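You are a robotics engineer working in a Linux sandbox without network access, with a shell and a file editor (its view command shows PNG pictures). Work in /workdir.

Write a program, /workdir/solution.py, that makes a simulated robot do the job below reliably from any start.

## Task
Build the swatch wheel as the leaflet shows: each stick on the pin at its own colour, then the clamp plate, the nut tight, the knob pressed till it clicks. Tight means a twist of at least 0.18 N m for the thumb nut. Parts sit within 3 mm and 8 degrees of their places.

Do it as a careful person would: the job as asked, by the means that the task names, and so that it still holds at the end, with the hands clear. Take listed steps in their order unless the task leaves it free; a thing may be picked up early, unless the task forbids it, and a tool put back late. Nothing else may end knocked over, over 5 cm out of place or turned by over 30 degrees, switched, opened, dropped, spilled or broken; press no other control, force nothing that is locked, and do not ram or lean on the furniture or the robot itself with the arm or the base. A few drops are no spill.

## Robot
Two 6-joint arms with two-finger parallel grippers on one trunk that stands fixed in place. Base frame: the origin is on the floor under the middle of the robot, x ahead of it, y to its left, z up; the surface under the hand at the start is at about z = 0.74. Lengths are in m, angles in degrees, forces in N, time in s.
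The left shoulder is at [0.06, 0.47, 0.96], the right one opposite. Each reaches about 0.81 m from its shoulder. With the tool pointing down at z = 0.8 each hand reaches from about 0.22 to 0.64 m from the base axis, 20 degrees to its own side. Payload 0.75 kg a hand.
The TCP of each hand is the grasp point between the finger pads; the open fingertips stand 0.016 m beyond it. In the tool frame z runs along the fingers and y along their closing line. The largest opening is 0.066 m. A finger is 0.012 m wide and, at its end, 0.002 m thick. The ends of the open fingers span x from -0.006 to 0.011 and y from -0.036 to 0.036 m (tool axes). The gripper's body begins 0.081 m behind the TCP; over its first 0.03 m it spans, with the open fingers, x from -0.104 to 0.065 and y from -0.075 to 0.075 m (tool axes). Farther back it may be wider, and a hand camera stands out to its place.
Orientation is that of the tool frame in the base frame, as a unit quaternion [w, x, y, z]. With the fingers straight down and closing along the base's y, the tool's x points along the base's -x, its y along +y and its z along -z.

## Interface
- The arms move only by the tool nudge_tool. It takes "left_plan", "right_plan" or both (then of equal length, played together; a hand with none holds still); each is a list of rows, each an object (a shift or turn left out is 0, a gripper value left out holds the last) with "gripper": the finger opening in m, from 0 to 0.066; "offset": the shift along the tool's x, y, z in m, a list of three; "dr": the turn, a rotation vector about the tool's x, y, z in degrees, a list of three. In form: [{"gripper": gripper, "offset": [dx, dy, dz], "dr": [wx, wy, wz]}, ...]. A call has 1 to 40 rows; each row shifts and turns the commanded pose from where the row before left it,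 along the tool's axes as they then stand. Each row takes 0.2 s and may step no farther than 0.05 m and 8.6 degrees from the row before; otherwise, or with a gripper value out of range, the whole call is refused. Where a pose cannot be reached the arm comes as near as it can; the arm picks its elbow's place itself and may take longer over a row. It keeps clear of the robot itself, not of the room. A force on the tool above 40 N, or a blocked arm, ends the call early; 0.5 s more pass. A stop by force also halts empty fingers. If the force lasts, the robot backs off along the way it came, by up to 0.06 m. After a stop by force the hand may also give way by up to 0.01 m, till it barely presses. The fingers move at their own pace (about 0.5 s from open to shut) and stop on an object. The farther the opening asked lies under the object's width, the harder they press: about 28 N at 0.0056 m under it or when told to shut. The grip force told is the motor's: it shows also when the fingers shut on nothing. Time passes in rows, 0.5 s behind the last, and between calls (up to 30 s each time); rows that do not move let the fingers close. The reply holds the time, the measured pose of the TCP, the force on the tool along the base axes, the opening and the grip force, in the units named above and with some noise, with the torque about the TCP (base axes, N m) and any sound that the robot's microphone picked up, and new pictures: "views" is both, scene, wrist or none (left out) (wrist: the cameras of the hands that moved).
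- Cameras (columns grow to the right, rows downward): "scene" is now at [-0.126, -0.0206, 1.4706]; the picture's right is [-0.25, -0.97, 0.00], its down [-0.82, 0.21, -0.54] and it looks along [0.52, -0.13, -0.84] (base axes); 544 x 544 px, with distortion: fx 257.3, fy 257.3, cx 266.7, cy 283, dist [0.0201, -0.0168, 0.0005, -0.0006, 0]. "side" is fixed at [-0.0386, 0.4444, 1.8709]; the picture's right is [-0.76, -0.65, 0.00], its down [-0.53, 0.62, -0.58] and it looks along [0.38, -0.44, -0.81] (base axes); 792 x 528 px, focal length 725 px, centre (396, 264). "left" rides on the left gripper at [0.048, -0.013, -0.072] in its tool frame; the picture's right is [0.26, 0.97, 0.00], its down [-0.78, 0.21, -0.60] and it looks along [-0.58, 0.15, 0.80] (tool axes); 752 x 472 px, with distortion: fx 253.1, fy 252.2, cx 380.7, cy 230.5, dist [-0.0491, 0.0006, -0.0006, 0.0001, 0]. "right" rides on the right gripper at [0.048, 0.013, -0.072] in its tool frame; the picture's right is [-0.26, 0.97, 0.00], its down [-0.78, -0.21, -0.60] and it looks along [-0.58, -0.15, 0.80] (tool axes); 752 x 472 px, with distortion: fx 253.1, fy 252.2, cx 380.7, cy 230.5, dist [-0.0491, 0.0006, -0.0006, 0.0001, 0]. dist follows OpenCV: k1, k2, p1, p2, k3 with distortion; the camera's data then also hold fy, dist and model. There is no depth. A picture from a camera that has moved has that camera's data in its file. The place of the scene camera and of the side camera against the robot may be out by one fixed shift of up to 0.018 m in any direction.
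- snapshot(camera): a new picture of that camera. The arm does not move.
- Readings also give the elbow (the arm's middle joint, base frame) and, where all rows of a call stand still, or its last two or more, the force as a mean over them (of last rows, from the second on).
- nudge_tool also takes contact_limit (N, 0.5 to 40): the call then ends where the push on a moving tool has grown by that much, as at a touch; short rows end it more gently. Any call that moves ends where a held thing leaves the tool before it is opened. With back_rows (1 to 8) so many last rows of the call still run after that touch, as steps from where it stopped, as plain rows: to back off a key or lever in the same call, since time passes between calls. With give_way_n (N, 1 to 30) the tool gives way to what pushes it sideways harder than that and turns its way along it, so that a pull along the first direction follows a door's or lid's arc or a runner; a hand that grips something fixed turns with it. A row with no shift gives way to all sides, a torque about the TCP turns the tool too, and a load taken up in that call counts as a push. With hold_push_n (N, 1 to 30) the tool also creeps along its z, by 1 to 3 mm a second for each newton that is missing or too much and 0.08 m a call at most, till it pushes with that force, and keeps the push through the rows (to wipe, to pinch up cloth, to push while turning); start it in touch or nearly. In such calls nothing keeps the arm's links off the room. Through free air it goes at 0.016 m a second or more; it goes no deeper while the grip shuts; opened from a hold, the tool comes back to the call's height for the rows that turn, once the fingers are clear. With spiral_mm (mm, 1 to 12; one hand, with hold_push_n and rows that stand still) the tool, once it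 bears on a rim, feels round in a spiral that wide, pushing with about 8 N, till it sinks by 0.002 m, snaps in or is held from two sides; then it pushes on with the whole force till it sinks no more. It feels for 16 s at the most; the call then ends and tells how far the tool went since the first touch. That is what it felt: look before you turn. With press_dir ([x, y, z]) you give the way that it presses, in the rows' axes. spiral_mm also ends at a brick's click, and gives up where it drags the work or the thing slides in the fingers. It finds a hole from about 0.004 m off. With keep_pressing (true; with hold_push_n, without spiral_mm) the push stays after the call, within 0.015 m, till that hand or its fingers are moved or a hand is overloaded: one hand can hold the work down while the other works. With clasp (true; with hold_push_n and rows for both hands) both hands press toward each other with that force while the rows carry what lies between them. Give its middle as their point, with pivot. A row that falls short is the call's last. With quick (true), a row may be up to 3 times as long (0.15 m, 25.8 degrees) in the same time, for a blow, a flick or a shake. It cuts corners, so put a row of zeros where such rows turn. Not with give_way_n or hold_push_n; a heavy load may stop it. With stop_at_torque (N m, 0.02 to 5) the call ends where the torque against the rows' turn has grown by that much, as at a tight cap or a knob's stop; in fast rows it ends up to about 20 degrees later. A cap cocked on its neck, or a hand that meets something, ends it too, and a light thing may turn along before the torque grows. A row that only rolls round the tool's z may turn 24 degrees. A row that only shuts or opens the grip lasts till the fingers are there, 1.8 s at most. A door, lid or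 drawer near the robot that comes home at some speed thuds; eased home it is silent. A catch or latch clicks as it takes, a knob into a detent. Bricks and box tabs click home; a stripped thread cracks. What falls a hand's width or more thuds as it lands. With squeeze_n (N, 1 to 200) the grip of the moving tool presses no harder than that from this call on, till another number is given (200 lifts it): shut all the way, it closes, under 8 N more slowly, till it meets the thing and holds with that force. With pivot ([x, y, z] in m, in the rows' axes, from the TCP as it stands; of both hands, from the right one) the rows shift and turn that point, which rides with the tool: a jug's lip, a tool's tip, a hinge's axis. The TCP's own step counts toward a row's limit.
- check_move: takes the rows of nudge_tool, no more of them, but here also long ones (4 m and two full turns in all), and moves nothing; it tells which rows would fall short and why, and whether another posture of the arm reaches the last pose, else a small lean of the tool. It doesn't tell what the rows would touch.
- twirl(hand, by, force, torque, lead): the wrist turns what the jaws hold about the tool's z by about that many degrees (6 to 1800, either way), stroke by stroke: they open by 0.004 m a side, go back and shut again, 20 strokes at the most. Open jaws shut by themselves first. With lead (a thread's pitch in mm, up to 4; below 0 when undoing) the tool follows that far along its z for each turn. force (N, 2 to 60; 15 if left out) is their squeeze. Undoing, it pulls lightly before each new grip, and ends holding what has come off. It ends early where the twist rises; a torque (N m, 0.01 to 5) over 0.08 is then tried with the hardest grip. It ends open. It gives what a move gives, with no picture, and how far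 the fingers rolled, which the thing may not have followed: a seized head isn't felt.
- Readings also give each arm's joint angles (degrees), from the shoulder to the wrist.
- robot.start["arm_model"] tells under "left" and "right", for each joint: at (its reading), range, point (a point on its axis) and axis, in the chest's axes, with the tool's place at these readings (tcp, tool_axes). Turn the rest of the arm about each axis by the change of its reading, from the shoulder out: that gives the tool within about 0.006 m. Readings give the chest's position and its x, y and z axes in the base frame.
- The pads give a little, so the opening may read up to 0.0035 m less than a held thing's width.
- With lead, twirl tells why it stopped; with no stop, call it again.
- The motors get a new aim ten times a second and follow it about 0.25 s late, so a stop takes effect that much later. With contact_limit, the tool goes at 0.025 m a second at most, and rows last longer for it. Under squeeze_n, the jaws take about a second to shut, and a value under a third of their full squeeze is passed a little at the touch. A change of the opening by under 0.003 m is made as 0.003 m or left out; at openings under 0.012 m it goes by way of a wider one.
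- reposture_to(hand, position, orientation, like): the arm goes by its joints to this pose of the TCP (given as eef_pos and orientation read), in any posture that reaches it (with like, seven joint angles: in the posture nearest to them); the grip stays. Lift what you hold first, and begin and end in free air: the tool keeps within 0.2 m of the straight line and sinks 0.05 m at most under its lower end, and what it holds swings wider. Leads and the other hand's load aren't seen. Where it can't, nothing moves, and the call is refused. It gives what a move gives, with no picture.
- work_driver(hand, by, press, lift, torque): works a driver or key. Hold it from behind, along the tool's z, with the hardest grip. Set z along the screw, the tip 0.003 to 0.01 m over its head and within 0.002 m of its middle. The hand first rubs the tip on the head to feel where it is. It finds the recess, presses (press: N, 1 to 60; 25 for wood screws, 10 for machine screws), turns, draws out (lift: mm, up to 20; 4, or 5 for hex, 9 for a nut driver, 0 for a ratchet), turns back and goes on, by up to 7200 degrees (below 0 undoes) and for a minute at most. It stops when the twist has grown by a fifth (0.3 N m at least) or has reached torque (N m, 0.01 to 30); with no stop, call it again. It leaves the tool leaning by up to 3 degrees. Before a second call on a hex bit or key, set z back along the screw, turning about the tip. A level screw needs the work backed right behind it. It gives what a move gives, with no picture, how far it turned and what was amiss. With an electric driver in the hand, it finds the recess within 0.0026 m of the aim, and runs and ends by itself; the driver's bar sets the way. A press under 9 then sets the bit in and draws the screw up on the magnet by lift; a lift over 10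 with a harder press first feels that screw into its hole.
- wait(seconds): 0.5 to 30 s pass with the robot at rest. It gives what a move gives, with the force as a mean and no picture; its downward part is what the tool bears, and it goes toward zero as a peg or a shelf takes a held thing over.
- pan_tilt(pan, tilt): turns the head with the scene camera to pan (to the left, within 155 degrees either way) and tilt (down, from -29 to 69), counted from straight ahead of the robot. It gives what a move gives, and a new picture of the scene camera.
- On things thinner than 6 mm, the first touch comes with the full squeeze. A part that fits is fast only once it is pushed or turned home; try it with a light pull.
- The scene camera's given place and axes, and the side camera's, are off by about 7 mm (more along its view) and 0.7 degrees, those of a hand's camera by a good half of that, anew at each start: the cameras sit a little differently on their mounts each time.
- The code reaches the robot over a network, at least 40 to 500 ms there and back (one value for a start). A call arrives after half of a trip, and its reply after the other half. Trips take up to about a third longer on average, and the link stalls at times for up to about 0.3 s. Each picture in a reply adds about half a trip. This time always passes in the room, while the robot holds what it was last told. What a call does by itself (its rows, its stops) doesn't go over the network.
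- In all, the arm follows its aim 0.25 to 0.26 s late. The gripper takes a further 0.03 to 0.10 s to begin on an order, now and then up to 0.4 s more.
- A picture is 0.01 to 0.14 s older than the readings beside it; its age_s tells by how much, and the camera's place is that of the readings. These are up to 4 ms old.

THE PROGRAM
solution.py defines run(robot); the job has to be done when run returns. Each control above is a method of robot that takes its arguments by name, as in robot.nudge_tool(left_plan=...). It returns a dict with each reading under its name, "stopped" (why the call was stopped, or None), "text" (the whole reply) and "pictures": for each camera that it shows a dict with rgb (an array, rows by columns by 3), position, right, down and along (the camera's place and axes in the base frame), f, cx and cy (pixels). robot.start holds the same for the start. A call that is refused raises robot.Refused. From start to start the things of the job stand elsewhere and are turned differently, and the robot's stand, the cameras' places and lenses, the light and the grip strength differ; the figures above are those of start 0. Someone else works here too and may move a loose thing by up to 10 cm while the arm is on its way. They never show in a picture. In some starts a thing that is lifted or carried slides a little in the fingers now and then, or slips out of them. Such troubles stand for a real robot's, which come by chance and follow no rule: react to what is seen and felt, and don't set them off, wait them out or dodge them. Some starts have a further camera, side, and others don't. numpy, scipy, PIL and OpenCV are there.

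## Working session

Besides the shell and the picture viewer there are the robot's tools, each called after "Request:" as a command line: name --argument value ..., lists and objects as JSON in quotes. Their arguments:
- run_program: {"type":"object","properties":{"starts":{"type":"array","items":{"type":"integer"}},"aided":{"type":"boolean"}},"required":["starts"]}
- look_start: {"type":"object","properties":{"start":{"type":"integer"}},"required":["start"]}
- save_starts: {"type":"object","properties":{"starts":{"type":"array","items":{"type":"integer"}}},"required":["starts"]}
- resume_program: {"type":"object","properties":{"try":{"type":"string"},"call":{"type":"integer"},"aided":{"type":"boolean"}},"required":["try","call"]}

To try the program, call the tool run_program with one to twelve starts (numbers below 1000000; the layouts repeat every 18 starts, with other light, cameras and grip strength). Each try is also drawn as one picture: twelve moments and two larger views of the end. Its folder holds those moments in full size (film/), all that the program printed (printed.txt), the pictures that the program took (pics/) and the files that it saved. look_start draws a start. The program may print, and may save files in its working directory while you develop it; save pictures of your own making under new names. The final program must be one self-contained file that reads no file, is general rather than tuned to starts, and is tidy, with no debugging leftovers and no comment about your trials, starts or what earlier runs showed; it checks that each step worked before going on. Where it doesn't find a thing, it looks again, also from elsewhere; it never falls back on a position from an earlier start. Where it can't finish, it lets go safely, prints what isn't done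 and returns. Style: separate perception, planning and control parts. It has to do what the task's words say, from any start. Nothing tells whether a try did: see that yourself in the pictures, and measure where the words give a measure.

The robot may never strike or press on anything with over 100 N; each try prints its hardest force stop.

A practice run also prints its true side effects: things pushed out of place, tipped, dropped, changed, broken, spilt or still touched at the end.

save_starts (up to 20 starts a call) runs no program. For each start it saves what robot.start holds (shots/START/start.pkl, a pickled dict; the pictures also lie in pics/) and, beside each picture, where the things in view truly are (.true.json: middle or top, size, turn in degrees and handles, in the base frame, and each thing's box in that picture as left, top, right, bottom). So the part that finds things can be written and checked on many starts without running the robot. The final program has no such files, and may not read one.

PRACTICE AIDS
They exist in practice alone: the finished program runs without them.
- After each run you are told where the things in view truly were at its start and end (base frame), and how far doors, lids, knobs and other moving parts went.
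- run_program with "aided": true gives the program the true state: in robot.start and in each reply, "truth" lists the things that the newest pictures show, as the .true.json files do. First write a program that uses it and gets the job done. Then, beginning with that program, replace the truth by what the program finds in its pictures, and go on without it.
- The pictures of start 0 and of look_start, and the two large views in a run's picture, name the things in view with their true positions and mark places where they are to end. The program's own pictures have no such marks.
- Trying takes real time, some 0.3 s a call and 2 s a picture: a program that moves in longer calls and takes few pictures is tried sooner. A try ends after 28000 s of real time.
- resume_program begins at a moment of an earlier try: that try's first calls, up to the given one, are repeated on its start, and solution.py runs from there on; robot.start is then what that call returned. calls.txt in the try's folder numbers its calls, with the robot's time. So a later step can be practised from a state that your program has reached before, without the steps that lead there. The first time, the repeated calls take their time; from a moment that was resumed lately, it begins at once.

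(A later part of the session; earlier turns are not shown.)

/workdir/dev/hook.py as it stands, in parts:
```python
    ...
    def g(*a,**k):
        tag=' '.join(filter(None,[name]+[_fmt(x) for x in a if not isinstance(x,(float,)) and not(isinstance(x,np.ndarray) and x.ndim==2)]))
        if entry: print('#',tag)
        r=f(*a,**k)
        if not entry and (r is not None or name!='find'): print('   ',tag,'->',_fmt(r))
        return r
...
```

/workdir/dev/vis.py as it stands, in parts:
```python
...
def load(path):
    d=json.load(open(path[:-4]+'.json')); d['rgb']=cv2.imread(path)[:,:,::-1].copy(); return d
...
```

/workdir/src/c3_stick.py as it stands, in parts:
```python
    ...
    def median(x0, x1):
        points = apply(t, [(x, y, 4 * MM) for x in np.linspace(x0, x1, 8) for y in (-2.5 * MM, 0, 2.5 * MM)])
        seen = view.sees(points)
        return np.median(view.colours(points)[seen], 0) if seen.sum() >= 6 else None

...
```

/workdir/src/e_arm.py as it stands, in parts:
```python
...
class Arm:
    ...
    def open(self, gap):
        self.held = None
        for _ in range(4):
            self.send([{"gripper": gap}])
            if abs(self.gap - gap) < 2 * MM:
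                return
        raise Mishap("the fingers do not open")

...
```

```bash
cd /workdir; f=runs/028_start72/printed.txt; n=$(grep -n "# fit_stick purple" $f | head -1 | cut -d: -f1); sed -n "$n,+95p" $f | cut -c1-150
```

```text
# fit_stick purple
# take right purple
  [244 496] l 3 [302.9  55.3 872.7] e [ 0.1 -3.1 -0.2  0.1  0.1 -0.1] q [ 60  35  74  -1  77 158] F [0.6, 0.0, -6.1] g 66.0 0 tw 0.03
  [245 499] l repost [350.9 459.3 900. ] e None q [  1  -2 125   1  58   1] F [9.3, -1.1, -1.0] g 66.0 0 tw -0.03
  [246 502] r repost [ 507.3 -317.1  875.9] e None q [  18   27   88    1   63 -162] F [-10.4, -5.2, -1.1] g 66.0 0 tw -0.01
  [247 504] r 8 [ 507.1 -315.4  809.8] e [ 0.  -0.1 -0.2  0.1  0.   0.2] q [  18   33   92    2   53 -163] F [2.1, 0.6, 3.7] g 66.0 0 tw 0.05
  [248] picture
    find purple [ 533.7 -315.5  756. ] -> [ 536.8 -320.   756.2] tilt(1.0 0.1) yaw -177.6 s0.93 n71
  [249 508] r 7 [ 509.2 -320.8  785.8] e [ 0.  -0.3 -0.2  0.1 -0.  -0.1] q [  18   36   92    2   50 -164] F [-1.5, -0.6, 3.0] g 33.0 0 tw -0.03
  [250 510] r 5 [ 509.  -319.8  772.6] e [-0.1 -0.1 -0.3  0.  -0.  -0.2] q [  18   37   92    2   48 -164] F [-1.2, 0.0, 3.9] g 27.0 0 tw 0.01
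  [251 512] r 3 [ 509.5 -320.   768.4] e [-0.  -0.1 -0.2  0.   0.1 -0.2] q [  18   38   92    2   48 -164] F [-1.3, 0.5, 3.8] g 27.0 0 tw 0.01
  [252 513] r 1 [ 508.5 -320.1  767.7] e [ 0.  -0.2 -0.1 -0.1 -0.4 -0. ] q [  18   38   92    2   48 -165] F [-2.2, 0.3, 4.5] g 9.9 30 tw -0.01
  [253 515] r 5 [ 509.4 -320.   797.4] e [-0.  -2.7 -0.5 -0.   0.2 -0.1] q [  18   35   91    2   52 -164] F [-1.0, -1.2, -6.3] g 9.9 30 tw -0.05
  [254] picture
    held_pose purple False -> [28.4 -0.1  9.8] tilt(-0.0 0.0) yaw 179.5
  [255 518] r 4 [ 509.3 -320.4  873.2] e [ 0.  -2.7 -0.9 -0.2  0.5  0.3] q [  18   27   88    2   63 -164] F [-0.3, -0.6, -5.8] g 9.9 30 tw -0.01
  [256 522] r repost [331.8  39.5 873.9] e None q [62 50 46  1 82  2] F [0.3, -0.7, 1.2] g 9.9 30 tw 0.00
  [257] picture
    held_pose purple False -> [28.3  0.1  9.7] tilt(-0.2 0.1) yaw 179.7
    find_wheel True -> [308.    0.9 784.1] tilt(0.2 -0.1) yaw -83.7 s0.87 n137
# thread_pin right
  [258 526] r 8 [338.1  53.4 804.6] e [-0.1 -0.4  0.1  0.5 -0.2  0.1] q [62 59 43  1 76  2] F [2.3, 3.4, 3.8] g 9.9 30 tw 0.07
  [259] picture
    held_pose purple False -> [28.4 -0.1  9.3] tilt(-0.3 -0.1) yaw 179.4
    find_wheel True -> [309.2   1.9 785.8] tilt(-0.2 0.1) yaw -83.8 s0.87 n118
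    offset right -> [-0.9 -1.   1.9]
  [260 530] r 7 [339.6  52.8 802.6] e [ 0.2 -0.9  0.4  0.  -0.6  0.2] q [62 59 42  1 77  3] F [-5.5, -9.5, 1.4] g 9.9 30 tw 0.05
  [261 532] r 7 [339.4  55.8 806.4] e [ 0.  -1.1  1.3  0.  -0.9  0.1] q [62 60 41  1 77  3] F [1.6, 1.5, 2.7] g 9.9 30 tw -0.00
  [262 534] r 7 [338.5  53.6 797.1] e [-0.  -1.3 -0.2  0.3  0.4  0.1] q [62 60 43  1 75  3] F [7.8, 12.6, 0.1] g 9.9 30 tw 0.07
  [263 537] r 7 [338.6  53.4 805.3] e [ 0.  -0.8 -0.1  0.1 -0.3  0.1] q [62 59 43  1 76  3] F [1.9, 0.2, 1.7] g 9.9 30 tw 0.05
  [264 539] r 7 [338.8  53.9 806.9] e [ 0.  -0.8  0.1  0.1 -0.4 -0. ] q [62 59 42  1 77  3] F [-9.3, -16.5, 1.2] g 9.9 30 tw 0.05
  [265 540] r 3 [339.1  54.6 802.2] e [-0.  -0.8  0.6  0.2 -0.8 -0.1] q [62 59 42  1 76  3] F [-0.1, -0.1, 2.7] g 9.9 30 tw 0.04
  [266 542] r 3 [339.6  54.9 800.1] e [ 0.  -0.5  0.7  0.2 -1.1 -0. ] q [62 59 42  1 76  3] F [2.0, 1.8, 7.0] g 9.9 30 tw -0.00
  [267 543] r 2 [339.7  54.8 799.1] e [ 0.  -0.4  0.7  0.2 -1.2 -0. ] q [62 60 43  1 75  3] F [1.9, 0.8, 7.0] g 9.9 30 tw 0.01
  [268] picture
    held_pose purple True -> [28.4 -0.1  7.1] tilt(-5.1 -0.2) yaw 179.4
    find_wheel True -> [309.5   1.3 784.7] tilt(-0.1 0.1) yaw -84.0 s0.85 n116
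    offset right -> [-0.1  1.3 -0.4]
  [269 547] r 3 [339.5  55.  801.4] e [ 0.  -2.9 -0.5  0.1  0.2 -0. ] q [62 59 42  1 76  3] F [-0.2, 0.5, -4.9] g 9.9 30 tw -0.02
  [270 549] r 7 [345.7  49.6 802.2] e [ 0.5 -1.4  0.6  0.7 -0.6  0.6] q [61 54 53  0 66  3] F [4.9, 3.1, 6.8] g 9.9 30 tw 0.19
  [271 551] r 7 [337.4  53.1 803.7] e [ 0.1 -1.  -0.   0.1 -0.2  0.1] q [62 54 53  1 66  4] F [4.8, 6.6, 1.1] g 9.9 30 tw 0.04
  [272 554] r 7 [339.   53.7 805.4] e [ 0.1 -1.   0.2  0.3 -0.3  0.2] q [62 54 53  1 66  3] F [3.2, 5.1, 2.6] g 9.9 30 tw 0.03
  [273 556] r 7 [338.7  53.8 805.9] e [-0.  -1.   0.3  0.5 -0.4 -0.2] q [62 54 53  1 66  4] F [3.2, 5.4, 1.9] g 9.9 30 tw 0.03
  [274 558] r 7 [339.9  52.  803.6] e [ 0.3 -1.  -0.2 -0.1  0.   0.5] q [62 54 54  1 66  3] F [4.1, 6.9, 2.2] g 9.9 30 tw 0.08
  [275 561] r 7 [340.   53.7 807.2] e [ 0.1 -1.   0.4  0.3 -0.5  0.1] q [62 54 53  1 66  4] F [-0.7, -0.4, 1.7] g 9.9 30 tw 0.07
  [276 562] r 4 [340.1  54.4 803. ] e [ 0.1 -0.6  0.5  0.3 -0.7  0. ] q [62 54 53  1 65  4] F [2.7, 2.9, 4.8] g 9.9 30 tw 0.05
  [277 564] r 3 [341.   55.6 800.5] e [ 0.2 -0.2  0.6  0.2 -0.7  0.1] q [62 54 53  1 65  4] F [-0.5, -2.3, 7.7] g 9.9 30 tw 0.05
  [278 566] r 2 [341.   55.7 800.1] e [ 0.1 -0.2  0.7  0.2 -0.8  0.1] q [62 54 53  1 65  4] F [0.5, 0.4, 7.7] g 9.9 30 tw 0.07
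  [279] picture
    held_pose purple True -> [27.7 -0.1  4.6] tilt(-10.9 -0.1) yaw 179.3
    find_wheel True -> [309.8   0.7 784.9] tilt(-0.3 0.2) yaw -84.2 s0.82 n113
    offset right -> [1.5 4.  0.2]
  [280 568] r 3 [340.1  54.9 801.1] e [ 0.1 -2.9 -0.8  0.1  0.2  0.1] q [62 54 53  1 65  4] F [1.3, 0.4, -4.8] g 9.9 30 tw 0.04
  [281 571] r 7 [345.2  48.4 802.7] e [ 0.6 -1.7  1.   0.8 -0.8  0.9] q [62 49 63 -1 55  4] F [8.9, 8.1, 6.9] g 9.9 30 tw 0.20
  [282 573] r 7 [338.3  52.  805.5] e [ 0.1 -1.3  0.7  0.5 -0.7  0.1] q [62 49 63  0 55  4] F [3.4, 5.1, 1.7] g 9.9 30 tw 0.03
  [283 575] r 7 [338.8  52.4 806.5] e [ 0.1 -1.4  0.9  0.4 -0.8  0. ] q [62 49 63  0 55  4] F [3.2, 4.6, 1.8] g 9.9 30 tw 0.02
  [284 578] r 7 [337.9  51.6 806.2] e [ 0.1 -1.1  0.3  0.2 -0.4  0.1] q [62 49 64  0 55  4] F [2.3, 5.7, 0.9] g 9.9 30 tw 0.03
  [285 580] r 7 [338.6  52.9 807.9] e [ 0.1 -1.1  0.5 -0.1 -0.4  0. ] q [62 49 63  0 55  4] F [-2.2, -4.6, 1.2] g 9.9 31 tw 0.00
  [286 582] r 7 [338.4  50.5 804.3] e [ 0.1 -1.1  0.   0.1 -0.1  0.3] q [62 49 64  0 54  4] F [3.8, 6.8, 0.7] g 9.9 31 tw 0.00
  [287 584] r 3 [338.8  51.8 803.3] e [ 0.1 -0.7  0.   0.2 -0.1  0.2] q [62 49 64  0 54  4] F [2.2, 2.9, 3.6] g 9.9 30 tw 0.02
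  [288 586] r 3 [339.2  52.3 801.6] e [ 0.1 -0.1 -0.   0.2 -0.3  0.1] q [62 49 64  0 53  4] F [2.5, 1.7, 6.5] g 9.9 30 tw -0.01
  [289 587] r 2 [339.3  52.2 801.5] e [ 0.1 -0.1 -0.   0.1 -0.3  0.2] q [62 49 64  0 53  4] F [1.6, 2.0, 7.2] g 9.9 30 tw 0.02
  [290] picture
    held_pose purple True -> [27.6 -0.2  3.9] tilt(-12.4 -0.1) yaw 179.2
    find_wheel True -> [309.5   0.8 785.8] tilt(-0.2 0.2) yaw -84.6 s0.79 n111
    offset right -> [ 0.3  1.2 -1.3]
  [291 590] r 3 [339.8  54.3 805.3] e [ 0.1 -3.2  0.2  0.2 -0.1  0.1] q [62 49 63  0 54  4] F [-0.4, -0.9, -5.4] g 9.9 30 tw -0.02
  [292 592] r 7 [339.5  50.6 802.7] e [ 0.2 -1.7  0.5  0.2 -0.3 -0. ] q [62 48 65 -1 52  6] F [0.5, -1.0, 0.3] g 9.9 30 tw 0.08
  [293 595] r 7 [339.   51.8 805.6] e [ 0.1 -1.4  0.3  0.2 -0.2  0. ] q [62 48 65 -1 52  5] F [-0.1, 2.1, 0.8] g 9.9 30 tw 0.02
  [294 597] r 7 [340.1  50.3 805.7] e [ 0.3 -1.3  0.2 -0.  -0.3  0.5] q [62 48 65 -1 53  5] F [3.8, 6.2, 1.0] g 9.9 30 tw 0.05
  [295 600] r 7 [340.4  51.8 806.9] e [ 0.2 -1.4  0.4  0.2 -0.3  0.4] q [62 48 65 -1 52  5] F [3.2, 6.2, 2.5] g 9.9 31 tw 0.03
  [296 602] r 7 [340.9  52.  807.9] e [ 0.3 -1.3  0.5  0.  -0.3  0.7] q [62 48 65 -1 53  5] F [3.2, 5.9, 1.9] g 9.9 30 tw 0.09
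  [297 604] r 7 [339.8  52.9 808. ] e [ 0.2 -1.3  0.6  0.2 -0.2  0.2] q [62 48 65 -1 52  6] F [0.6, 0.7, 1.5] g 9.9 31 tw 0.09
  [298 606] r 3 [339.6  53.7 805.6] e [ 0.1 -0.8  0.7  0.  -0.6  0.1] q [62 48 65 -1 52  6] F [1.1, 2.4, 4.0] g 9.9 30 tw -0.00
  [299 608] r 3 [340.4  55.1 802.8] e [ 0.2 -0.4  0.9  0.  -0.8  0.2] q [62 48 65 -1 51  6] F [-0.2, -2.6, 8.5] g 9.9 31 tw 0.00
  [300] picture
    held_pose purple True -> [27.4 -0.2  3.1] tilt(-14.1 -0.1) yaw 179.1
    find_wheel True -> [309.8   0.6 785.8] tilt(-0.0 0.0) yaw -84.4 s0.84 n118
    offset right -> [1.2 4.7 0.1]
  [301 611] r 3 [340.9  57.2 808.3] e [ 0.1 -3.   0.1 -0.1 -0.2  0.1] q [62 48 64 -1 52  6] F [-0.9, -0.3, -3.2] g 9.9 30 tw -0.02
  [302 613] r 6 [342.2  48.2 803.1] e [ 0.6 -1.7  0.6  0.  -0.3  0.7] q [62 47 68 -1 49  5] F [4.9, 7.7, 4.4] g 9.9 30 tw 0.08
  [303 615] r 7 [339.1  50.1 802. ] e [ 0.3 -1.9  0.6  0.3 -0.   0.2] q [62 47 68 -1 49  6] F [6.8, 10.4, 0.8] g 9.9 30 tw 0.05
  [304 617] r 7 [336.8  48.8 803.5] e [ 0.2 -1.4 -0.1  0.1  0.1  0.4] q [62 46 69 -1 49  5] F [3.5, 6.5, 0.7] g 9.9 30 tw 0.08
  [305 620] r 7 [338.   49.5 805.9] e [ 0.3 -1.5  0.4 -0.1 -0.5  0.6] q [62 46 68 -1 49  5] F [3.9, 5.8, 0.5] g 9.9 30 tw 0.08
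  [306 622] r 7 [339.2  50.3 807.2] e [ 0.3 -1.4  0.6  0.3 -0.4  0.3] q [62 46 68 -1 49  6] F [3.3, 5.8, 2.6] g 9.9 29 tw 0.08
  [307 624] r 7 [339.1  50.3 807.1] e [ 0.3 -1.4  0.7  0.2 -0.5  0.2] q [62 46 68 -1 49  6] F [2.8, 4.6, 2.8] g 9.9 30 tw 0.05
  [308 626] r 3 [339.5  52.4 807.2] e [ 0.3 -0.9  0.9  0.2 -0.8  0.2] q [62 47 68 -1 49  6] F [0.7, 1.1, 4.5] g 9.9 30 tw 0.06
  [309 628] r 3 [339.3  52.4 802.8] e [ 0.2 -0.4  0.9  0.3 -1.1  0.1] q [62 47 68 -1 48  6] F [0.7, -0.9, 7.1] g 9.9 30 tw 0.04
  [310] picture
    held_pose purple True -> [26.7  0.2  2.5] tilt(-15.8 0.2) yaw 179.9
    find_wheel True -> [309.8   0.7 785.9] tilt(-0.2 0.2) yaw -84.5 s0.82 n117
    offset right -> [0.  2.7 0.1]
  [311 631] r 3 [338.6  53.  805.6] e [ 0.3 -3.  -0.3 -0.3 -0.1  0.2] q [62 47 68 -1 49  6] F [-0.7, -1.5, -5.4] g 9.9 30 tw -0.00
  [312 633] r 7 [338.9  48.5 803.7] e [ 0.3 -1.5  0.2  0.2 -0.1  0.3] q [62 46 71 -1 46  5] F [5.4, 9.1, 3.9] g 9.9 30 tw 0.05
  [313 635] r 7 [340.3  50.4 808.7] e [ 0.3 -1.4  0.9 -0.  -0.8  0.5] q [62 45 70 -1 47  4] F [2.9, 4.4, 1.4] g 9.9 30 tw 0.10
  [314 638] r 7 [338.6  48.7 804.9] e [ 0.2 -1.4  0.1  0.2 -0.2  0.2] q [62 45 71 -1 46  5] F [3.5, 6.4, 1.6] g 9.9 30 tw 0.06
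```

```bash
cd /workdir; cat > dev/y4.py <<'P'
import re,glob,sys,numpy as np
R=[]
for f in sorted(sum([glob.glob(f'runs/{p}_*/printed.txt') for p in sys.argv[1:]],[])):
    taking=False; cur=None
    for l in open(f):
        if l.startswith('# take') and not any(k in l for k in('plate','nut','knob')): taking=True; col=l.split()[-1]; zs=[]
        m=re.search(r'\] [lr] \S+ \[([^\]]*)\].* g (\S+) (\S+) tw',l)
        if m:
            gap=float(m[2])
            if taking: zs.append((float(m[1].split()[2]),gap))
        if taking and ' find '+col in l: fz=float(re.search(r'-> \[([^\]]*)\]',l)[1].split()[2])
        if taking and 'held_pose' in l:
            taking=False
            if 'None' in l: continue
            h=[float(x) for x in re.search(r'-> \[([^\]]*)\]',l)[1].split()]; p=float(re.search(r'tilt\((\S+)',l)[1])
            zg=h[2]-(h[0]-4)*np.tan(np.radians(p))
            zc=[z for z,g in zs if g<14][0]
            cur=dict(run=f.split('/')[1],col=col,zg=zg,p=p,gap=gap,fz=fz,zc=zc,n=0,x=h[0]); R.append(cur)
        if cur and 'offset' in l: cur['n']+=1
        if l.startswith('# put_on'): cur=None
A=np.array([[r[k] for k in('zg','p','gap','fz','zc','n','x')] for r in R])
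print(len(A),'zg',np.percentile(A[:,0],[0,1,5,25,50,75,95,99,100]).round(1)); print('x',np.percentile(A[:,6],[0,1,5,25,50,75,95,99,100]).round(1))
for lo in range(3,18):
    s=(A[:,0]>=lo)&(A[:,0]<lo+1)
    if s.any(): print(lo,s.sum(),'gap',A[s,2].min(),np.median(A[s,2]),A[s,2].max(),'tries %.2f'%(A[s,5].mean()-1),'first ok %.2f'%(A[s,5]==2).mean(),'zc-fz %.1f'%(A[s,4]-A[s,3]).mean())
for lo in range(-12,27,3):
    s=(A[:,1]>=lo-1.5)&(A[:,1]<lo+1.5)
    if s.any(): print('pitch',lo,s.sum(),'zg %.1f'%A[s,0].mean(),'tries %.2f'%(A[s,5].mean()-1),'first ok %.2f'%(A[s,5]==2).mean())
for r in R:
    if r['zg']<7.5 or r['gap']<9.3: print({k:round(v,1) if isinstance(v,float) else v for k,v in r.items()})
P
python3 dev/y4.py 026 027 028 029
```

```text
468 zg [ 3.5  6.   7.   8.6  9.8 10.8 11.9 12.5 15.9]
x [22.9 25.1 26.1 27.2 27.8 28.5 29.8 30.6 31.3]
3 1 gap 7.8 7.8 7.8 tries 59.00 first ok 0.00 zc-fz 8.6
4 2 gap 8.8 9.25 9.7 tries 18.50 first ok 0.50 zc-fz 22.0
5 4 gap 9.9 9.9 10.0 tries 1.00 first ok 1.00 zc-fz 8.6
6 19 gap 8.6 9.9 10.0 tries 1.84 first ok 0.84 zc-fz 9.0
7 41 gap 9.7 9.9 10.0 tries 1.15 first ok 0.88 zc-fz 9.5
8 82 gap 8.6 9.9 10.0 tries 1.26 first ok 0.91 zc-fz 10.1
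9 112 gap 9.7 9.8 10.0 tries 1.30 first ok 0.86 zc-fz 12.2
10 112 gap 9.6 9.8 10.4 tries 1.21 first ok 0.94 zc-fz 11.9
11 74 gap 9.6 9.8 10.0 tries 1.18 first ok 0.86 zc-fz 13.1
12 18 gap 9.8 9.8 9.9 tries 1.67 first ok 0.78 zc-fz 17.6
13 2 gap 9.7 9.8 9.9 tries 2.50 first ok 0.50 zc-fz 12.0
15 1 gap 9.9 9.9 9.9 tries 1.00 first ok 1.00 zc-fz 45.4
pitch -9 9 zg 9.9 tries 1.56 first ok 0.78
pitch -6 23 zg 9.3 tries 3.04 first ok 0.74
pitch -3 35 zg 9.4 tries 1.00 first ok 1.00
pitch 0 349 zg 9.6 tries 1.44 first ok 0.88
pitch 3 39 zg 10.3 tries 1.26 first ok 0.95
pitch 6 1 zg 12.4 tries 1.00 first ok 1.00
pitch 9 4 zg 11.7 tries 1.00 first ok 1.00
pitch 15 3 zg 11.5 tries 1.00 first ok 1.00
pitch 18 3 zg 11.8 tries 2.33 first ok 0.67
pitch 21 2 zg 12.0 tries 2.50 first ok 0.50
{'run': '026_start23', 'col': 'green', 'zg': np.float64(6.9), 'p': 0.9, 'gap': 9.8, 'fz': 754.9, 'zc': 763.6, 'n': 2, 'x': 29.8}
{'run': '026_start23', 'col': 'pink', 'zg': np.float64(7.0), 'p': -0.2, 'gap': 9.8, 'fz': 755.5, 'zc': 764.0, 'n': 2, 'x': 28.0}
{'run': '026_start28', 'col': 'purple', 'zg': np.float64(6.6), 'p': -3.4, 'gap': 9.9, 'fz': 757.9, 'zc': 767.5, 'n': 2, 'x': 28.9}
{'run': '026_start39', 'col': 'orange', 'zg': np.float64(8.5), 'p': 3.1, 'gap': 8.6, 'fz': 756.5, 'zc': 765.1, 'n': 11, 'x': 26.5}
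{'run': '026_start39', 'col': 'purple', 'zg': np.float64(7.1), 'p': 1.4, 'gap': 9.7, 'fz': 751.8, 'zc': 760.4, 'n': 2, 'x': 29.2}
{'run': '026_start39', 'col': 'pink', 'zg': np.float64(6.2), 'p': 1.4, 'gap': 9.0, 'fz': 756.5, 'zc': 764.2, 'n': 15, 'x': 28.4}
{'run': '026_start42', 'col': 'green', 'zg': np.float64(6.5), 'p': 0.3, 'gap': 9.8, 'fz': 758.9, 'zc': 767.1, 'n': 2, 'x': 27.5}
{'run': '026_start42', 'col': 'teal', 'zg': np.float64(7.1), 'p': 0.2, 'gap': 9.9, 'fz': 756.9, 'zc': 766.0, 'n': 2, 'x': 27.7}
{'run': '026_start42', 'col': 'blue', 'zg': np.float64(7.1), 'p': 0.5, 'gap': 9.8, 'fz': 759.1, 'zc': 769.1, 'n': 2, 'x': 29.8}
{'run': '026_start45', 'col': 'red', 'zg': np.float64(6.0), 'p': -0.9, 'gap': 9.9, 'fz': 754.7, 'zc': 764.1, 'n': 2, 'x': 27.9}
{'run': '026_start47', 'col': 'yellow', 'zg': np.float64(7.5), 'p': 0.1, 'gap': 10.0, 'fz': 757.4, 'zc': 766.8, 'n': 2, 'x': 27.8}
{'run': '026_start47', 'col': 'green', 'zg': np.float64(6.3), 'p': -6.7, 'gap': 10.0, 'fz': 756.5, 'zc': 766.7, 'n': 2, 'x': 29.4}
{'run': '026_start47', 'col': 'purple', 'zg': np.float64(7.1), 'p': -0.4, 'gap': 10.0, 'fz': 757.8, 'zc': 766.5, 'n': 2, 'x': 28.6}
{'run': '026_start47', 'col': 'pink', 'zg': np.float64(7.3), 'p': 1.1, 'gap': 10.0, 'fz': 756.2, 'zc': 765.1, 'n': 4, 'x': 27.3}
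{'run': '026_start47', 'col': 'pink', 'zg': np.float64(4.0), 'p': -7.1, 'gap': 8.8, 'fz': 756.2, 'zc': 792.2, 'n': 37, 'x': 26.5}
{'run': '026_start48', 'col': 'red', 'zg': np.float64(6.5), 'p': -0.3, 'gap': 9.9, 'fz': 757.1, 'zc': 766.9, 'n': 2, 'x': 27.8}
{'run': '026_start48', 'col': 'orange', 'zg': np.float64(7.1), 'p': -0.5, 'gap': 9.9, 'fz': 755.1, 'zc': 764.5, 'n': 2, 'x': 28.1}
{'run': '026_start48', 'col': 'teal', 'zg': np.float64(7.0), 'p': 0.1, 'gap': 9.9, 'fz': 756.5, 'zc': 766.3, 'n': 2, 'x': 27.7}
{'run': '026_start48', 'col': 'purple', 'zg': np.float64(6.8), 'p': 0.9, 'gap': 9.9, 'fz': 755.9, 'zc': 764.9, 'n': 2, 'x': 30.7}
{'run': '026_start48', 'col': 'pink', 'zg': np.float64(5.5), 'p': -3.2, 'gap': 9.9, 'fz': 756.1, 'zc': 764.1, 'n': 2, 'x': 30.6}
{'run': '026_start49', 'col': 'red', 'zg': np.float64(7.0), 'p': -0.9, 'gap': 9.9, 'fz': 757.0, 'zc': 766.5, 'n': 2, 'x': 27.6}
{'run': '026_start49', 'col': 'orange', 'zg': np.float64(6.8), 'p': -0.2, 'gap': 9.9, 'fz': 754.5, 'zc': 763.4, 'n': 2, 'x': 27.6}
{'run': '026_start49', 'col': 'teal', 'zg': np.float64(6.8), 'p': -0.7, 'gap': 9.9, 'fz': 756.7, 'zc': 766.4, 'n': 2, 'x': 27.4}
{'run': '026_start49', 'col': 'blue', 'zg': np.float64(7.1), 'p': -0.3, 'gap': 9.9, 'fz': 754.9, 'zc': 764.9, 'n': 2, 'x': 28.2}
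{'run': '026_start49', 'col': 'purple', 'zg': np.float64(7.1), 'p': -0.4, 'gap': 9.9, 'fz': 757.1, 'zc': 767.0, 'n': 3, 'x': 28.5}
{'run': '026_start49', 'col': 'brown', 'zg': np.float64(6.6), 'p': -0.1, 'gap': 9.9, 'fz': 756.6, 'zc': 766.4, 'n': 2, 'x': 28.3}
{'run': '026_start50', 'col': 'red', 'zg': np.float64(7.1), 'p': -3.8, 'gap': 9.8, 'fz': 757.2, 'zc': 767.2, 'n': 2, 'x': 28.5}
{'run': '026_start50', 'col': 'orange', 'zg': np.float64(7.4), 'p': 1.1, 'gap': 9.8, 'fz': 755.6, 'zc': 764.3, 'n': 2, 'x': 28.2}
{'run': '026_start50', 'col': 'yellow', 'zg': np.float64(6.6), 'p': 0.6, 'gap': 9.8, 'fz': 757.4, 'zc': 765.6, 'n': 4, 'x': 28.6}
{'run': '026_start50', 'col': 'purple', 'zg': np.float64(6.8), 'p': 0.8, 'gap': 9.8, 'fz': 757.2, 'zc': 765.4, 'n': 3, 'x': 29.8}
{'run': '026_start57', 'col': 'red', 'zg': np.float64(6.9), 'p': -0.8, 'gap': 9.9, 'fz': 753.1, 'zc': 761.1, 'n': 2, 'x': 28.8}
{'run': '026_start57', 'col': 'teal', 'zg': np.float64(7.5), 'p': 0.5, 'gap': 9.9, 'fz': 751.8, 'zc': 759.7, 'n': 2, 'x': 28.1}
{'run': '026_start58', 'col': 'orange', 'zg': np.float64(6.0), 'p': -0.7, 'gap': 10.0, 'fz': 758.0, 'zc': 766.8, 'n': 2, 'x': 27.0}
{'run': '026_start58', 'col': 'pink', 'zg': np.float64(4.6), 'p': -0.6, 'gap': 9.7, 'fz': 757.9, 'zc': 765.9, 'n': 2, 'x': 27.5}
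{'run': '026_start58', 'col': 'black', 'zg': np.float64(7.2), 'p': -0.7, 'gap': 10.0, 'fz': 758.3, 'zc': 768.0, 'n': 2, 'x': 28.8}
{'run': '027_start39', 'col': 'orange', 'zg': np.float64(6.6), 'p': -0.3, 'gap': 9.7, 'fz': 757.5, 'zc': 767.5, 'n': 2, 'x': 28.5}
{'run': '027_start66', 'col': 'red', 'zg': np.float64(7.3), 'p': 0.1, 'gap': 9.9, 'fz': 755.4, 'zc': 765.5, 'n': 2, 'x': 28.6}
{'run': '028_start67', 'col': 'teal', 'zg': np.float64(7.4), 'p': -1.2, 'gap': 9.9, 'fz': 757.2, 'zc': 767.6, 'n': 2, 'x': 30.3}
{'run': '028_start68', 'col': 'yellow', 'zg': np.float64(5.9), 'p': -0.3, 'gap': 9.9, 'fz': 758.0, 'zc': 766.3, 'n': 2, 'x': 29.4}
{'run': '028_start68', 'col': 'purple', 'zg': np.float64(7.3), 'p': -0.3, 'gap': 9.9, 'fz': 757.4, 'zc': 767.1, 'n': 2, 'x': 28.9}
{'run': '028_start69', 'col': 'blue', 'zg': np.float64(6.9), 'p': 0.8, 'gap': 9.8, 'fz': 755.8, 'zc': 765.5, 'n': 2, 'x': 29.3}
{'run': '029_start101', 'col': 'green', 'zg': np.float64(6.3), 'p': -3.4, 'gap': 8.6, 'fz': 756.3, 'zc': 764.6, 'n': 2, 'x': 27.8}
{'run': '029_start101', 'col': 'black', 'zg': np.float64(7.4), 'p': 0.6, 'gap': 9.8, 'fz': 756.0, 'zc': 764.9, 'n': 2, 'x': 30.9}
{'run': '029_start90', 'col': 'green', 'zg': np.float64(3.5), 'p': 1.4, 'gap': 7.8, 'fz': 755.3, 'zc': 763.9, 'n': 60, 'x': 29.2}
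{'run': '029_start93', 'col': 'yellow', 'zg': np.float64(7.1), 'p': -0.2, 'gap': 9.8, 'fz': 754.0, 'zc': 762.3, 'n': 2, 'x': 31.3}
```

```bash
cd /workdir; f=runs/029_start96/printed.txt; n=$(grep -n "# fit_stick green" $f | sed -n 2p | cut -d: -f1); sed -n "$((n-26)),+56p" $f | cut -c1-150
```

```text
    find_wheel True -> [302.3  -2.3 787.3] tilt(-0.1 0.1) yaw 135.9 s0.91 n111
    offset left -> [ 0.6 -1.1 -2.1]
  [199 345] l 3 [351.2  21.5 805.9] e [ 0.1 -3.1 -0.4 -0.1  0.1  0. ] q [ 62  48  67 -16  69  94] F [-0.3, -0.3, -5.1] g 9.8 33 tw 0.02
  [200 347] l 7 [350.8  23.2 809.4] e [ 0.1 -0.4 -0.1  0.   0.1  0.2] q [ 63  47  67 -19  69  96] F [1.2, -2.1, 3.3] g 9.8 33 tw -0.03
  [201 349] l 7 [350.7  21.7 810.1] e [ 0.1 -0.6  0.4  0.2 -0.4 -0. ] q [ 64  48  67 -19  70  96] F [0.4, -0.7, 3.3] g 9.8 33 tw -0.05
  [202 351] l 3 [350.8  21.5 805.1] e [ 0.1 -0.5  0.5  0.  -0.6  0.3] q [ 63  48  67 -19  69  96] F [0.9, -1.0, 4.5] g 9.8 33 tw -0.06
  [203 352] l 3 [350.7  21.4 804. ] e [ 0.1 -0.1  0.5 -0.  -0.8  0.5] q [ 63  48  67 -19  69  96] F [0.6, -2.4, 9.6] g 9.8 33 tw -0.07
  [204 353] l 2 [350.9  21.1 803.8] e [ 0.1  0.2  0.5  0.  -1.   0.3] q [ 64  48  67 -19  69  96] F [-2.9, 6.3, 11.8] g 9.8 33 tw -0.02
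  [205] picture
    held_pose green True -> [24.6  0.8  5.8] tilt(-15.0 1.2) yaw -179.0
    find_wheel True -> [302.4  -3.  787.8] tilt(-0.1 0.1) yaw 135.8 s0.90 n113
    offset left -> [-0.  -0.8 -2.9]
  [206 356] l 3 [350.2  21.5 806.4] e [ 0.  -3.1 -0.6  0.1  0.2 -0.1] q [ 64  48  67 -19  69  96] F [0.0, -0.2, -5.4] g 9.8 33 tw -0.01
  [207 358] l 6 [351.3  21.9 811.2] e [ 0.1 -0.5  0.3  0.3 -0.4  0.3] q [ 64  48  67 -21  70  97] F [1.1, -2.2, 2.5] g 9.8 33 tw -0.05
  [208 360] l 3 [350.8  21.4 804.6] e [ 0.1 -0.4  0.2  0.1 -0.1  0.3] q [ 64  48  67 -21  69  97] F [1.2, -1.7, 5.5] g 9.8 34 tw -0.02
  [209 361] l 2 [351.   21.5 804.1] e [ 0.1 -0.   0.   0.1 -0.2  0.6] q [ 64  48  68 -21  68  97] F [2.1, -3.1, 9.2] g 9.8 33 tw -0.03
  [210 362] l 2 [351.2  21.5 802.7] e [ 0.1  0.2 -0.1  0.2 -0.2  0.5] q [ 64  48  68 -21  68  97] F [1.3, -1.0, 8.8] g 9.8 33 tw -0.03
  [211] picture
    held_pose green True -> [23.8  1.   4.3] tilt(-19.1 1.0) yaw -178.6
    find_wheel True -> [302.7  -2.8 787.9] tilt(-0.1 0.0) yaw 135.7 s0.92 n112
    offset left -> [ 0.4  0.1 -3.1]
  [212 364] l 3 [350.3  21.3 806.4] e [ 0.  -2.9 -0.7  0.1  0.3 -0.3] q [ 64  48  68 -21  68  97] F [1.4, -1.2, -5.3] g 9.8 33 tw -0.02
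  [213 367] l 7 [350.   21.6 810. ] e [ 0.1 -0.4 -0.1  0.2  0.1 -0.2] q [ 66  48  68 -25  69 101] F [1.4, -2.1, 4.2] g 9.8 33 tw -0.08
Trying again: the green stick does not go onto its pin
# recover
  [214 368] l 4 [349.6  21.2 835.6] e [ 0.1 -3.3 -0.3  0.1  0.  -0.3] q [ 66  46  66 -25  73 100] F [0.4, 0.4, -6.0] g 9.8 33 tw -0.00
# fit_stick green
  [215] picture
    held_pose green False -> [22.7  1.3  5.3] tilt(-19.4 1.3) yaw -178.4
    find_wheel True -> [302.5  -4.4 788.5] tilt(-0.0 -0.2) yaw 136.0 s0.92 n120
# thread_pin left
  [216 372] l 8 [348.8  18.8 811.7] e [ 0.2 -0.5  0.1 -0.   0.   0.1] q [ 66  49  66 -25  71 101] F [1.4, -2.7, 4.4] g 9.8 33 tw -0.04
  [217] picture
    held_pose green False -> [22.7  1.3  5. ] tilt(-19.7 1.6) yaw -178.5
    find_wheel True -> [303.1  -4.  789.1] tilt(-0.0 0.1) yaw 135.9 s0.93 n117
    offset left -> [-0.5 -0.6  2.8]
  [218 375] l 7 [348.8  19.8 812.9] e [ 0.1 -0.3 -0.1  0.1 -0.1  0.2] q [ 66  49  66 -26  72 101] F [-0.1, 2.2, 2.6] g 9.8 33 tw -0.02
  [219 378] l 7 [348.6  18.5 810.2] e [ 0.  -0.8  0.2  0.1 -0.   0.1] q [ 66  49  66 -26  71 101] F [-1.1, 3.4, 2.1] g 9.8 33 tw -0.05
  [220 380] l 7 [349.8  18.7 812.4] e [ 0.1 -0.7  0.3  0.1 -0.1  0.1] q [ 66  49  66 -26  72 101] F [-0.2, -0.6, 2.6] g 9.8 33 tw -0.03
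  [221 382] l 7 [348.3  19.  812.6] e [-0.  -0.6  0.3  0.1 -0.4  0.1] q [ 66  49  66 -26  72 101] F [0.8, -1.9, 2.5] g 9.8 33 tw -0.04
  [222 384] l 7 [348.9  19.3 812.7] e [ 0.  -0.6  0.2  0.2 -0.2  0. ] q [ 66  49  66 -26  72 101] F [0.6, -2.5, 2.3] g 9.8 34 tw -0.04
  [223 386] l 3 [348.8  19.1 806.1] e [ 0.  -0.5  0.2  0.  -0.2 -0. ] q [ 66  49  66 -26  71 102] F [1.3, -1.9, 3.3] g 9.8 33 tw -0.01
  [224 387] l 2 [348.9  18.5 805.8] e [ 0.  -0.3  0.3 -0.  -0.4  0. ] q [ 66  49  66 -26  71 102] F [-0.8, 0.2, 6.5] g 9.8 33 tw 0.01
  [225 388] l 2 [349.5  17.8 805.5] e [ 0.   0.   0.2  0.2 -0.2  0. ] q [ 66  49  66 -26  70 102] F [0.4, -1.8, 9.6] g 9.8 33 tw -0.03
  [226] picture
    held_pose green True -> [22.6  1.4  4.7] tilt(-20.4 1.8) yaw -178.5
    find_wheel True -> [303.   -4.1 789.3] tilt(0.0 0.0) yaw 135.9 s0.91 n110
    offset left -> [ 0.4 -1.3 -3.4]
  [227 391] l 1 [349.6  17.8 805.1] e [ 0.  -0.1  0.2  0.2 -0.3 -0.2] q [ 66  50  66 -26  70 102] F [-1.2, 5.9, 8.0] g 10.5 8 tw 0.02
  [228 392] l 2 [349.5  18.  804.8] e [ 0.   0.2  0.2  0.1 -0.6 -0.2] q [ 66  50  66 -26  70 102] F [-0.7, -0.6, 10.4] g 10.5 8 tw 0.05
  [229 394] l 2 [349.5  18.4 800. ] e [ 0.   0.2 -0.   0.2 -0.3 -0.1] q [ 66  50  66 -26  70 102] F [-2.7, 6.1, 9.2] g 10.5 6 tw 0.05
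  [230 395] l 1 [349.1  18.9 800.1] e [-0.1  0.1  0.1  0.3 -0.7 -0. ] q [ 66  50  66 -26  70 102] F [-3.2, 3.9, 9.2] g 19.9 0 tw -0.02
  [231 396] l 5 [348.6  19.  831.3] e [-0.1 -3.  -0.6  0.1  0.3 -0.2] q [ 66  47  65 -25  74 100] F [-0.1, -0.2, -4.7] g 20.6 0 tw 0.02
  [232 398] l 1 [349.2  18.7 834. ] e [ 0.  -2.9 -0.3 -0.1 -0.1  0.1] q [ 66  47  65 -25  74 100] F [-0.5, 1.4, -4.7] g 65.8 0 tw 0.03
# inspect_sticks
  [233] picture
    find_wheel True -> [302.7  -4.6 788.9] tilt(0.0 -0.1) yaw 136.0 s0.95 n125
```

```bash
cd /workdir; cat > dev/y5.py <<'P'
import re,glob,sys,numpy as np,collections
def vec(s): return np.array([float(x) for x in re.search(r'-> \[([^\]]*)\]',s)[1].split()])
S=[]
for f in sorted(sum([glob.glob(f'runs/{p}_*/printed.txt') for p in sys.argv[1:]],[])):
    cur=None
    for l in open(f):
        if l.startswith('# thread'): cur=dict(run=f.split('/')[1],tries=[],tilts=[],part=None); S.append(cur)
        elif l.startswith('#'): cur=None
        if cur is not None and 'held_pose' in l:
            w=l.split()[1]; cur['name']=w; cur['part']=w if w in('clamp','thumb','gem') else 'stick'
            if 'None' not in l: cur['tilts'].append(float(re.search(r'tilt\((\S+)',l)[1]))
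        if cur is not None and ' offset' in l: cur['tries'].append(vec(l))
for p in('stick','clamp','thumb','gem'):
    T=[s for s in S if s['part']==p and len(s['tries'])>1]
    print(p,sorted(collections.Counter(len(s['tries'])-1 for s in T).items()))
    print('  last z',np.percentile([s['tries'][-1][2] for s in T],[0,5,25,50,75,90,95,100]).round(1))
    b=[t[2] for s in T for t in s['tries'][1:-1]]
    if b: print('  missed z',len(b),np.percentile(b,[0,5,25,50,75,95,100]).round(1),'tip per miss %.1f'%(sum(abs(s['tilts'][-1]-s['tilts'][0]) for s in T if len(s['tries'])>2 and s['tilts'])/len(b)))
    for s in T:
        if len(s['tries'])>4: print('    ',s['run'],s['name'],s['tilts'][:1],s['tilts'][-1:],' '.join('(%.1f %.1f %.1f)'%tuple(t) for t in s['tries'][1:]))
P
python3 dev/y5.py 027 028 029 | grep -v "^     0.* \(red\|orange\|yellow\|green\|teal\|blue\|purple\|pink\|brown\|black\)"
```

```text
stick [(1, 306), (2, 21), (3, 5), (5, 6), (6, 2), (7, 1), (9, 7)]
  last z [-10.   -7.   -6.2  -5.7  -5.1  -4.1  -3.5   0.9]
  missed z 127 [-3.2 -3.  -2.2 -1.5  0.1  0.8  2.8] tip per miss 2.3
clamp [(1, 28), (2, 3)]
  last z [-9.9 -8.  -6.8 -6.3 -5.4 -4.9 -4.8 -4.6]
  missed z 3 [-1.1 -1.1 -0.9 -0.7 -0.4 -0.2 -0.1] tip per miss 0.7
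thumb [(1, 18), (2, 4), (3, 4), (6, 3), (8, 1), (11, 1)]
  last z [-7.2 -6.9 -6.3 -5.9 -5.4 -5.2 -5.2 -4.1]
  missed z 44 [-2.5 -1.5  0.3  0.5  0.7  1.3  1.6] tip per miss 0.4
     027_start60 thumb [-2.9] [-2.8] (-0.2 -0.2 -1.7) (0.5 1.1 1.1) (-0.5 -0.3 0.5) (1.2 1.0 1.1) (-1.4 -0.5 0.7) (-0.6 -0.5 -6.9)
     028_start74 thumb [-21.3] [-22.7] (0.2 0.1 1.6) (-0.6 -0.7 0.6) (-0.9 -0.6 -0.1) (0.8 1.6 0.4) (-1.0 -0.1 -0.4) (0.2 0.0 -5.9)
     028_start76 thumb [-12.3] [-17.3] (-0.7 0.3 0.4) (-0.7 -0.3 0.0) (-0.6 0.2 0.5) (1.0 2.3 0.6) (-1.4 1.0 0.3) (0.5 -0.0 -0.4) (-0.3 2.0 0.4) (-1.0 -0.6 -0.2) (0.8 1.3 0.4) (-1.3 2.0 0.6) (-0.3 -1.4 -5.3)
     029_start92 thumb [-20.7] [-27.2] (-0.9 0.9 1.0) (-1.2 -0.7 0.3) (-0.3 0.1 0.4) (-0.0 0.8 0.7) (-1.7 0.2 0.8) (-1.1 -0.8 -6.9)
     029_start98 thumb [-7.9] [-8.3] (-0.1 -0.4 0.4) (-0.6 0.2 0.5) (-0.7 0.2 0.9) (-0.1 -0.0 0.7) (-1.6 -0.7 0.5) (0.7 -0.5 1.3) (-1.2 1.0 1.3) (-1.5 -0.9 -5.5)
gem [(1, 23), (2, 5), (3, 2), (5, 1)]
  last z [-8.  -7.8 -6.9 -6.  -5.6 -5.1 -4.6 -4.2]
  missed z 13 [-2.5 -2.4 -1.4 -1.  -0.8 -0.5 -0.3] tip per miss 0.3
     028_start69 gem [-1.6] [-2.3] (0.2 -0.2 -0.9) (-0.5 1.0 -1.0) (-0.6 0.1 -1.0) (1.0 1.4 -0.6) (-0.6 0.3 -6.9)
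```

```bash
cd /workdir; python3 - <<'P'
import pickle,glob,numpy as np
G=[]
for f in sorted(glob.glob('runs/02[6-9]_*/log.pkl')):
    L=pickle.load(open(f,'rb')); g={e['side']:np.mean(e['gain']) for e in L}
    G+= [(round(float(v),2),f.split('/')[1][4:]+s[0]) for s,v in g.items()]
G=sorted(set(G)); print(G[:14],G[-8:],np.percentile([g for g,_ in G],[25,50,75]))
P
df -h /workdir | tail -1
```

```text
[(0.61, 'start97r'), (0.64, 'start47l'), (0.67, 'start72l'), (0.69, 'start50r'), (0.7, 'start48r'), (0.7, 'start63r'), (0.71, 'start65r'), (0.71, 'start97l'), (0.72, 'start49r'), (0.72, 'start72r'), (0.74, 'start48l'), (0.74, 'start49l'), (0.74, 'start65l'), (0.74, 'start95l')] [(1.12, 'start69l'), (1.2, 'start92r'), (1.21, 'start28l'), (1.24, 'start68r'), (1.27, 'start39l'), (1.27, 'start92l'), (1.32, 'start68l'), (1.36, 'start39l')] [0.79 0.9  0.98]
/dev/vda        252G  2.4G   79G   3% /
```

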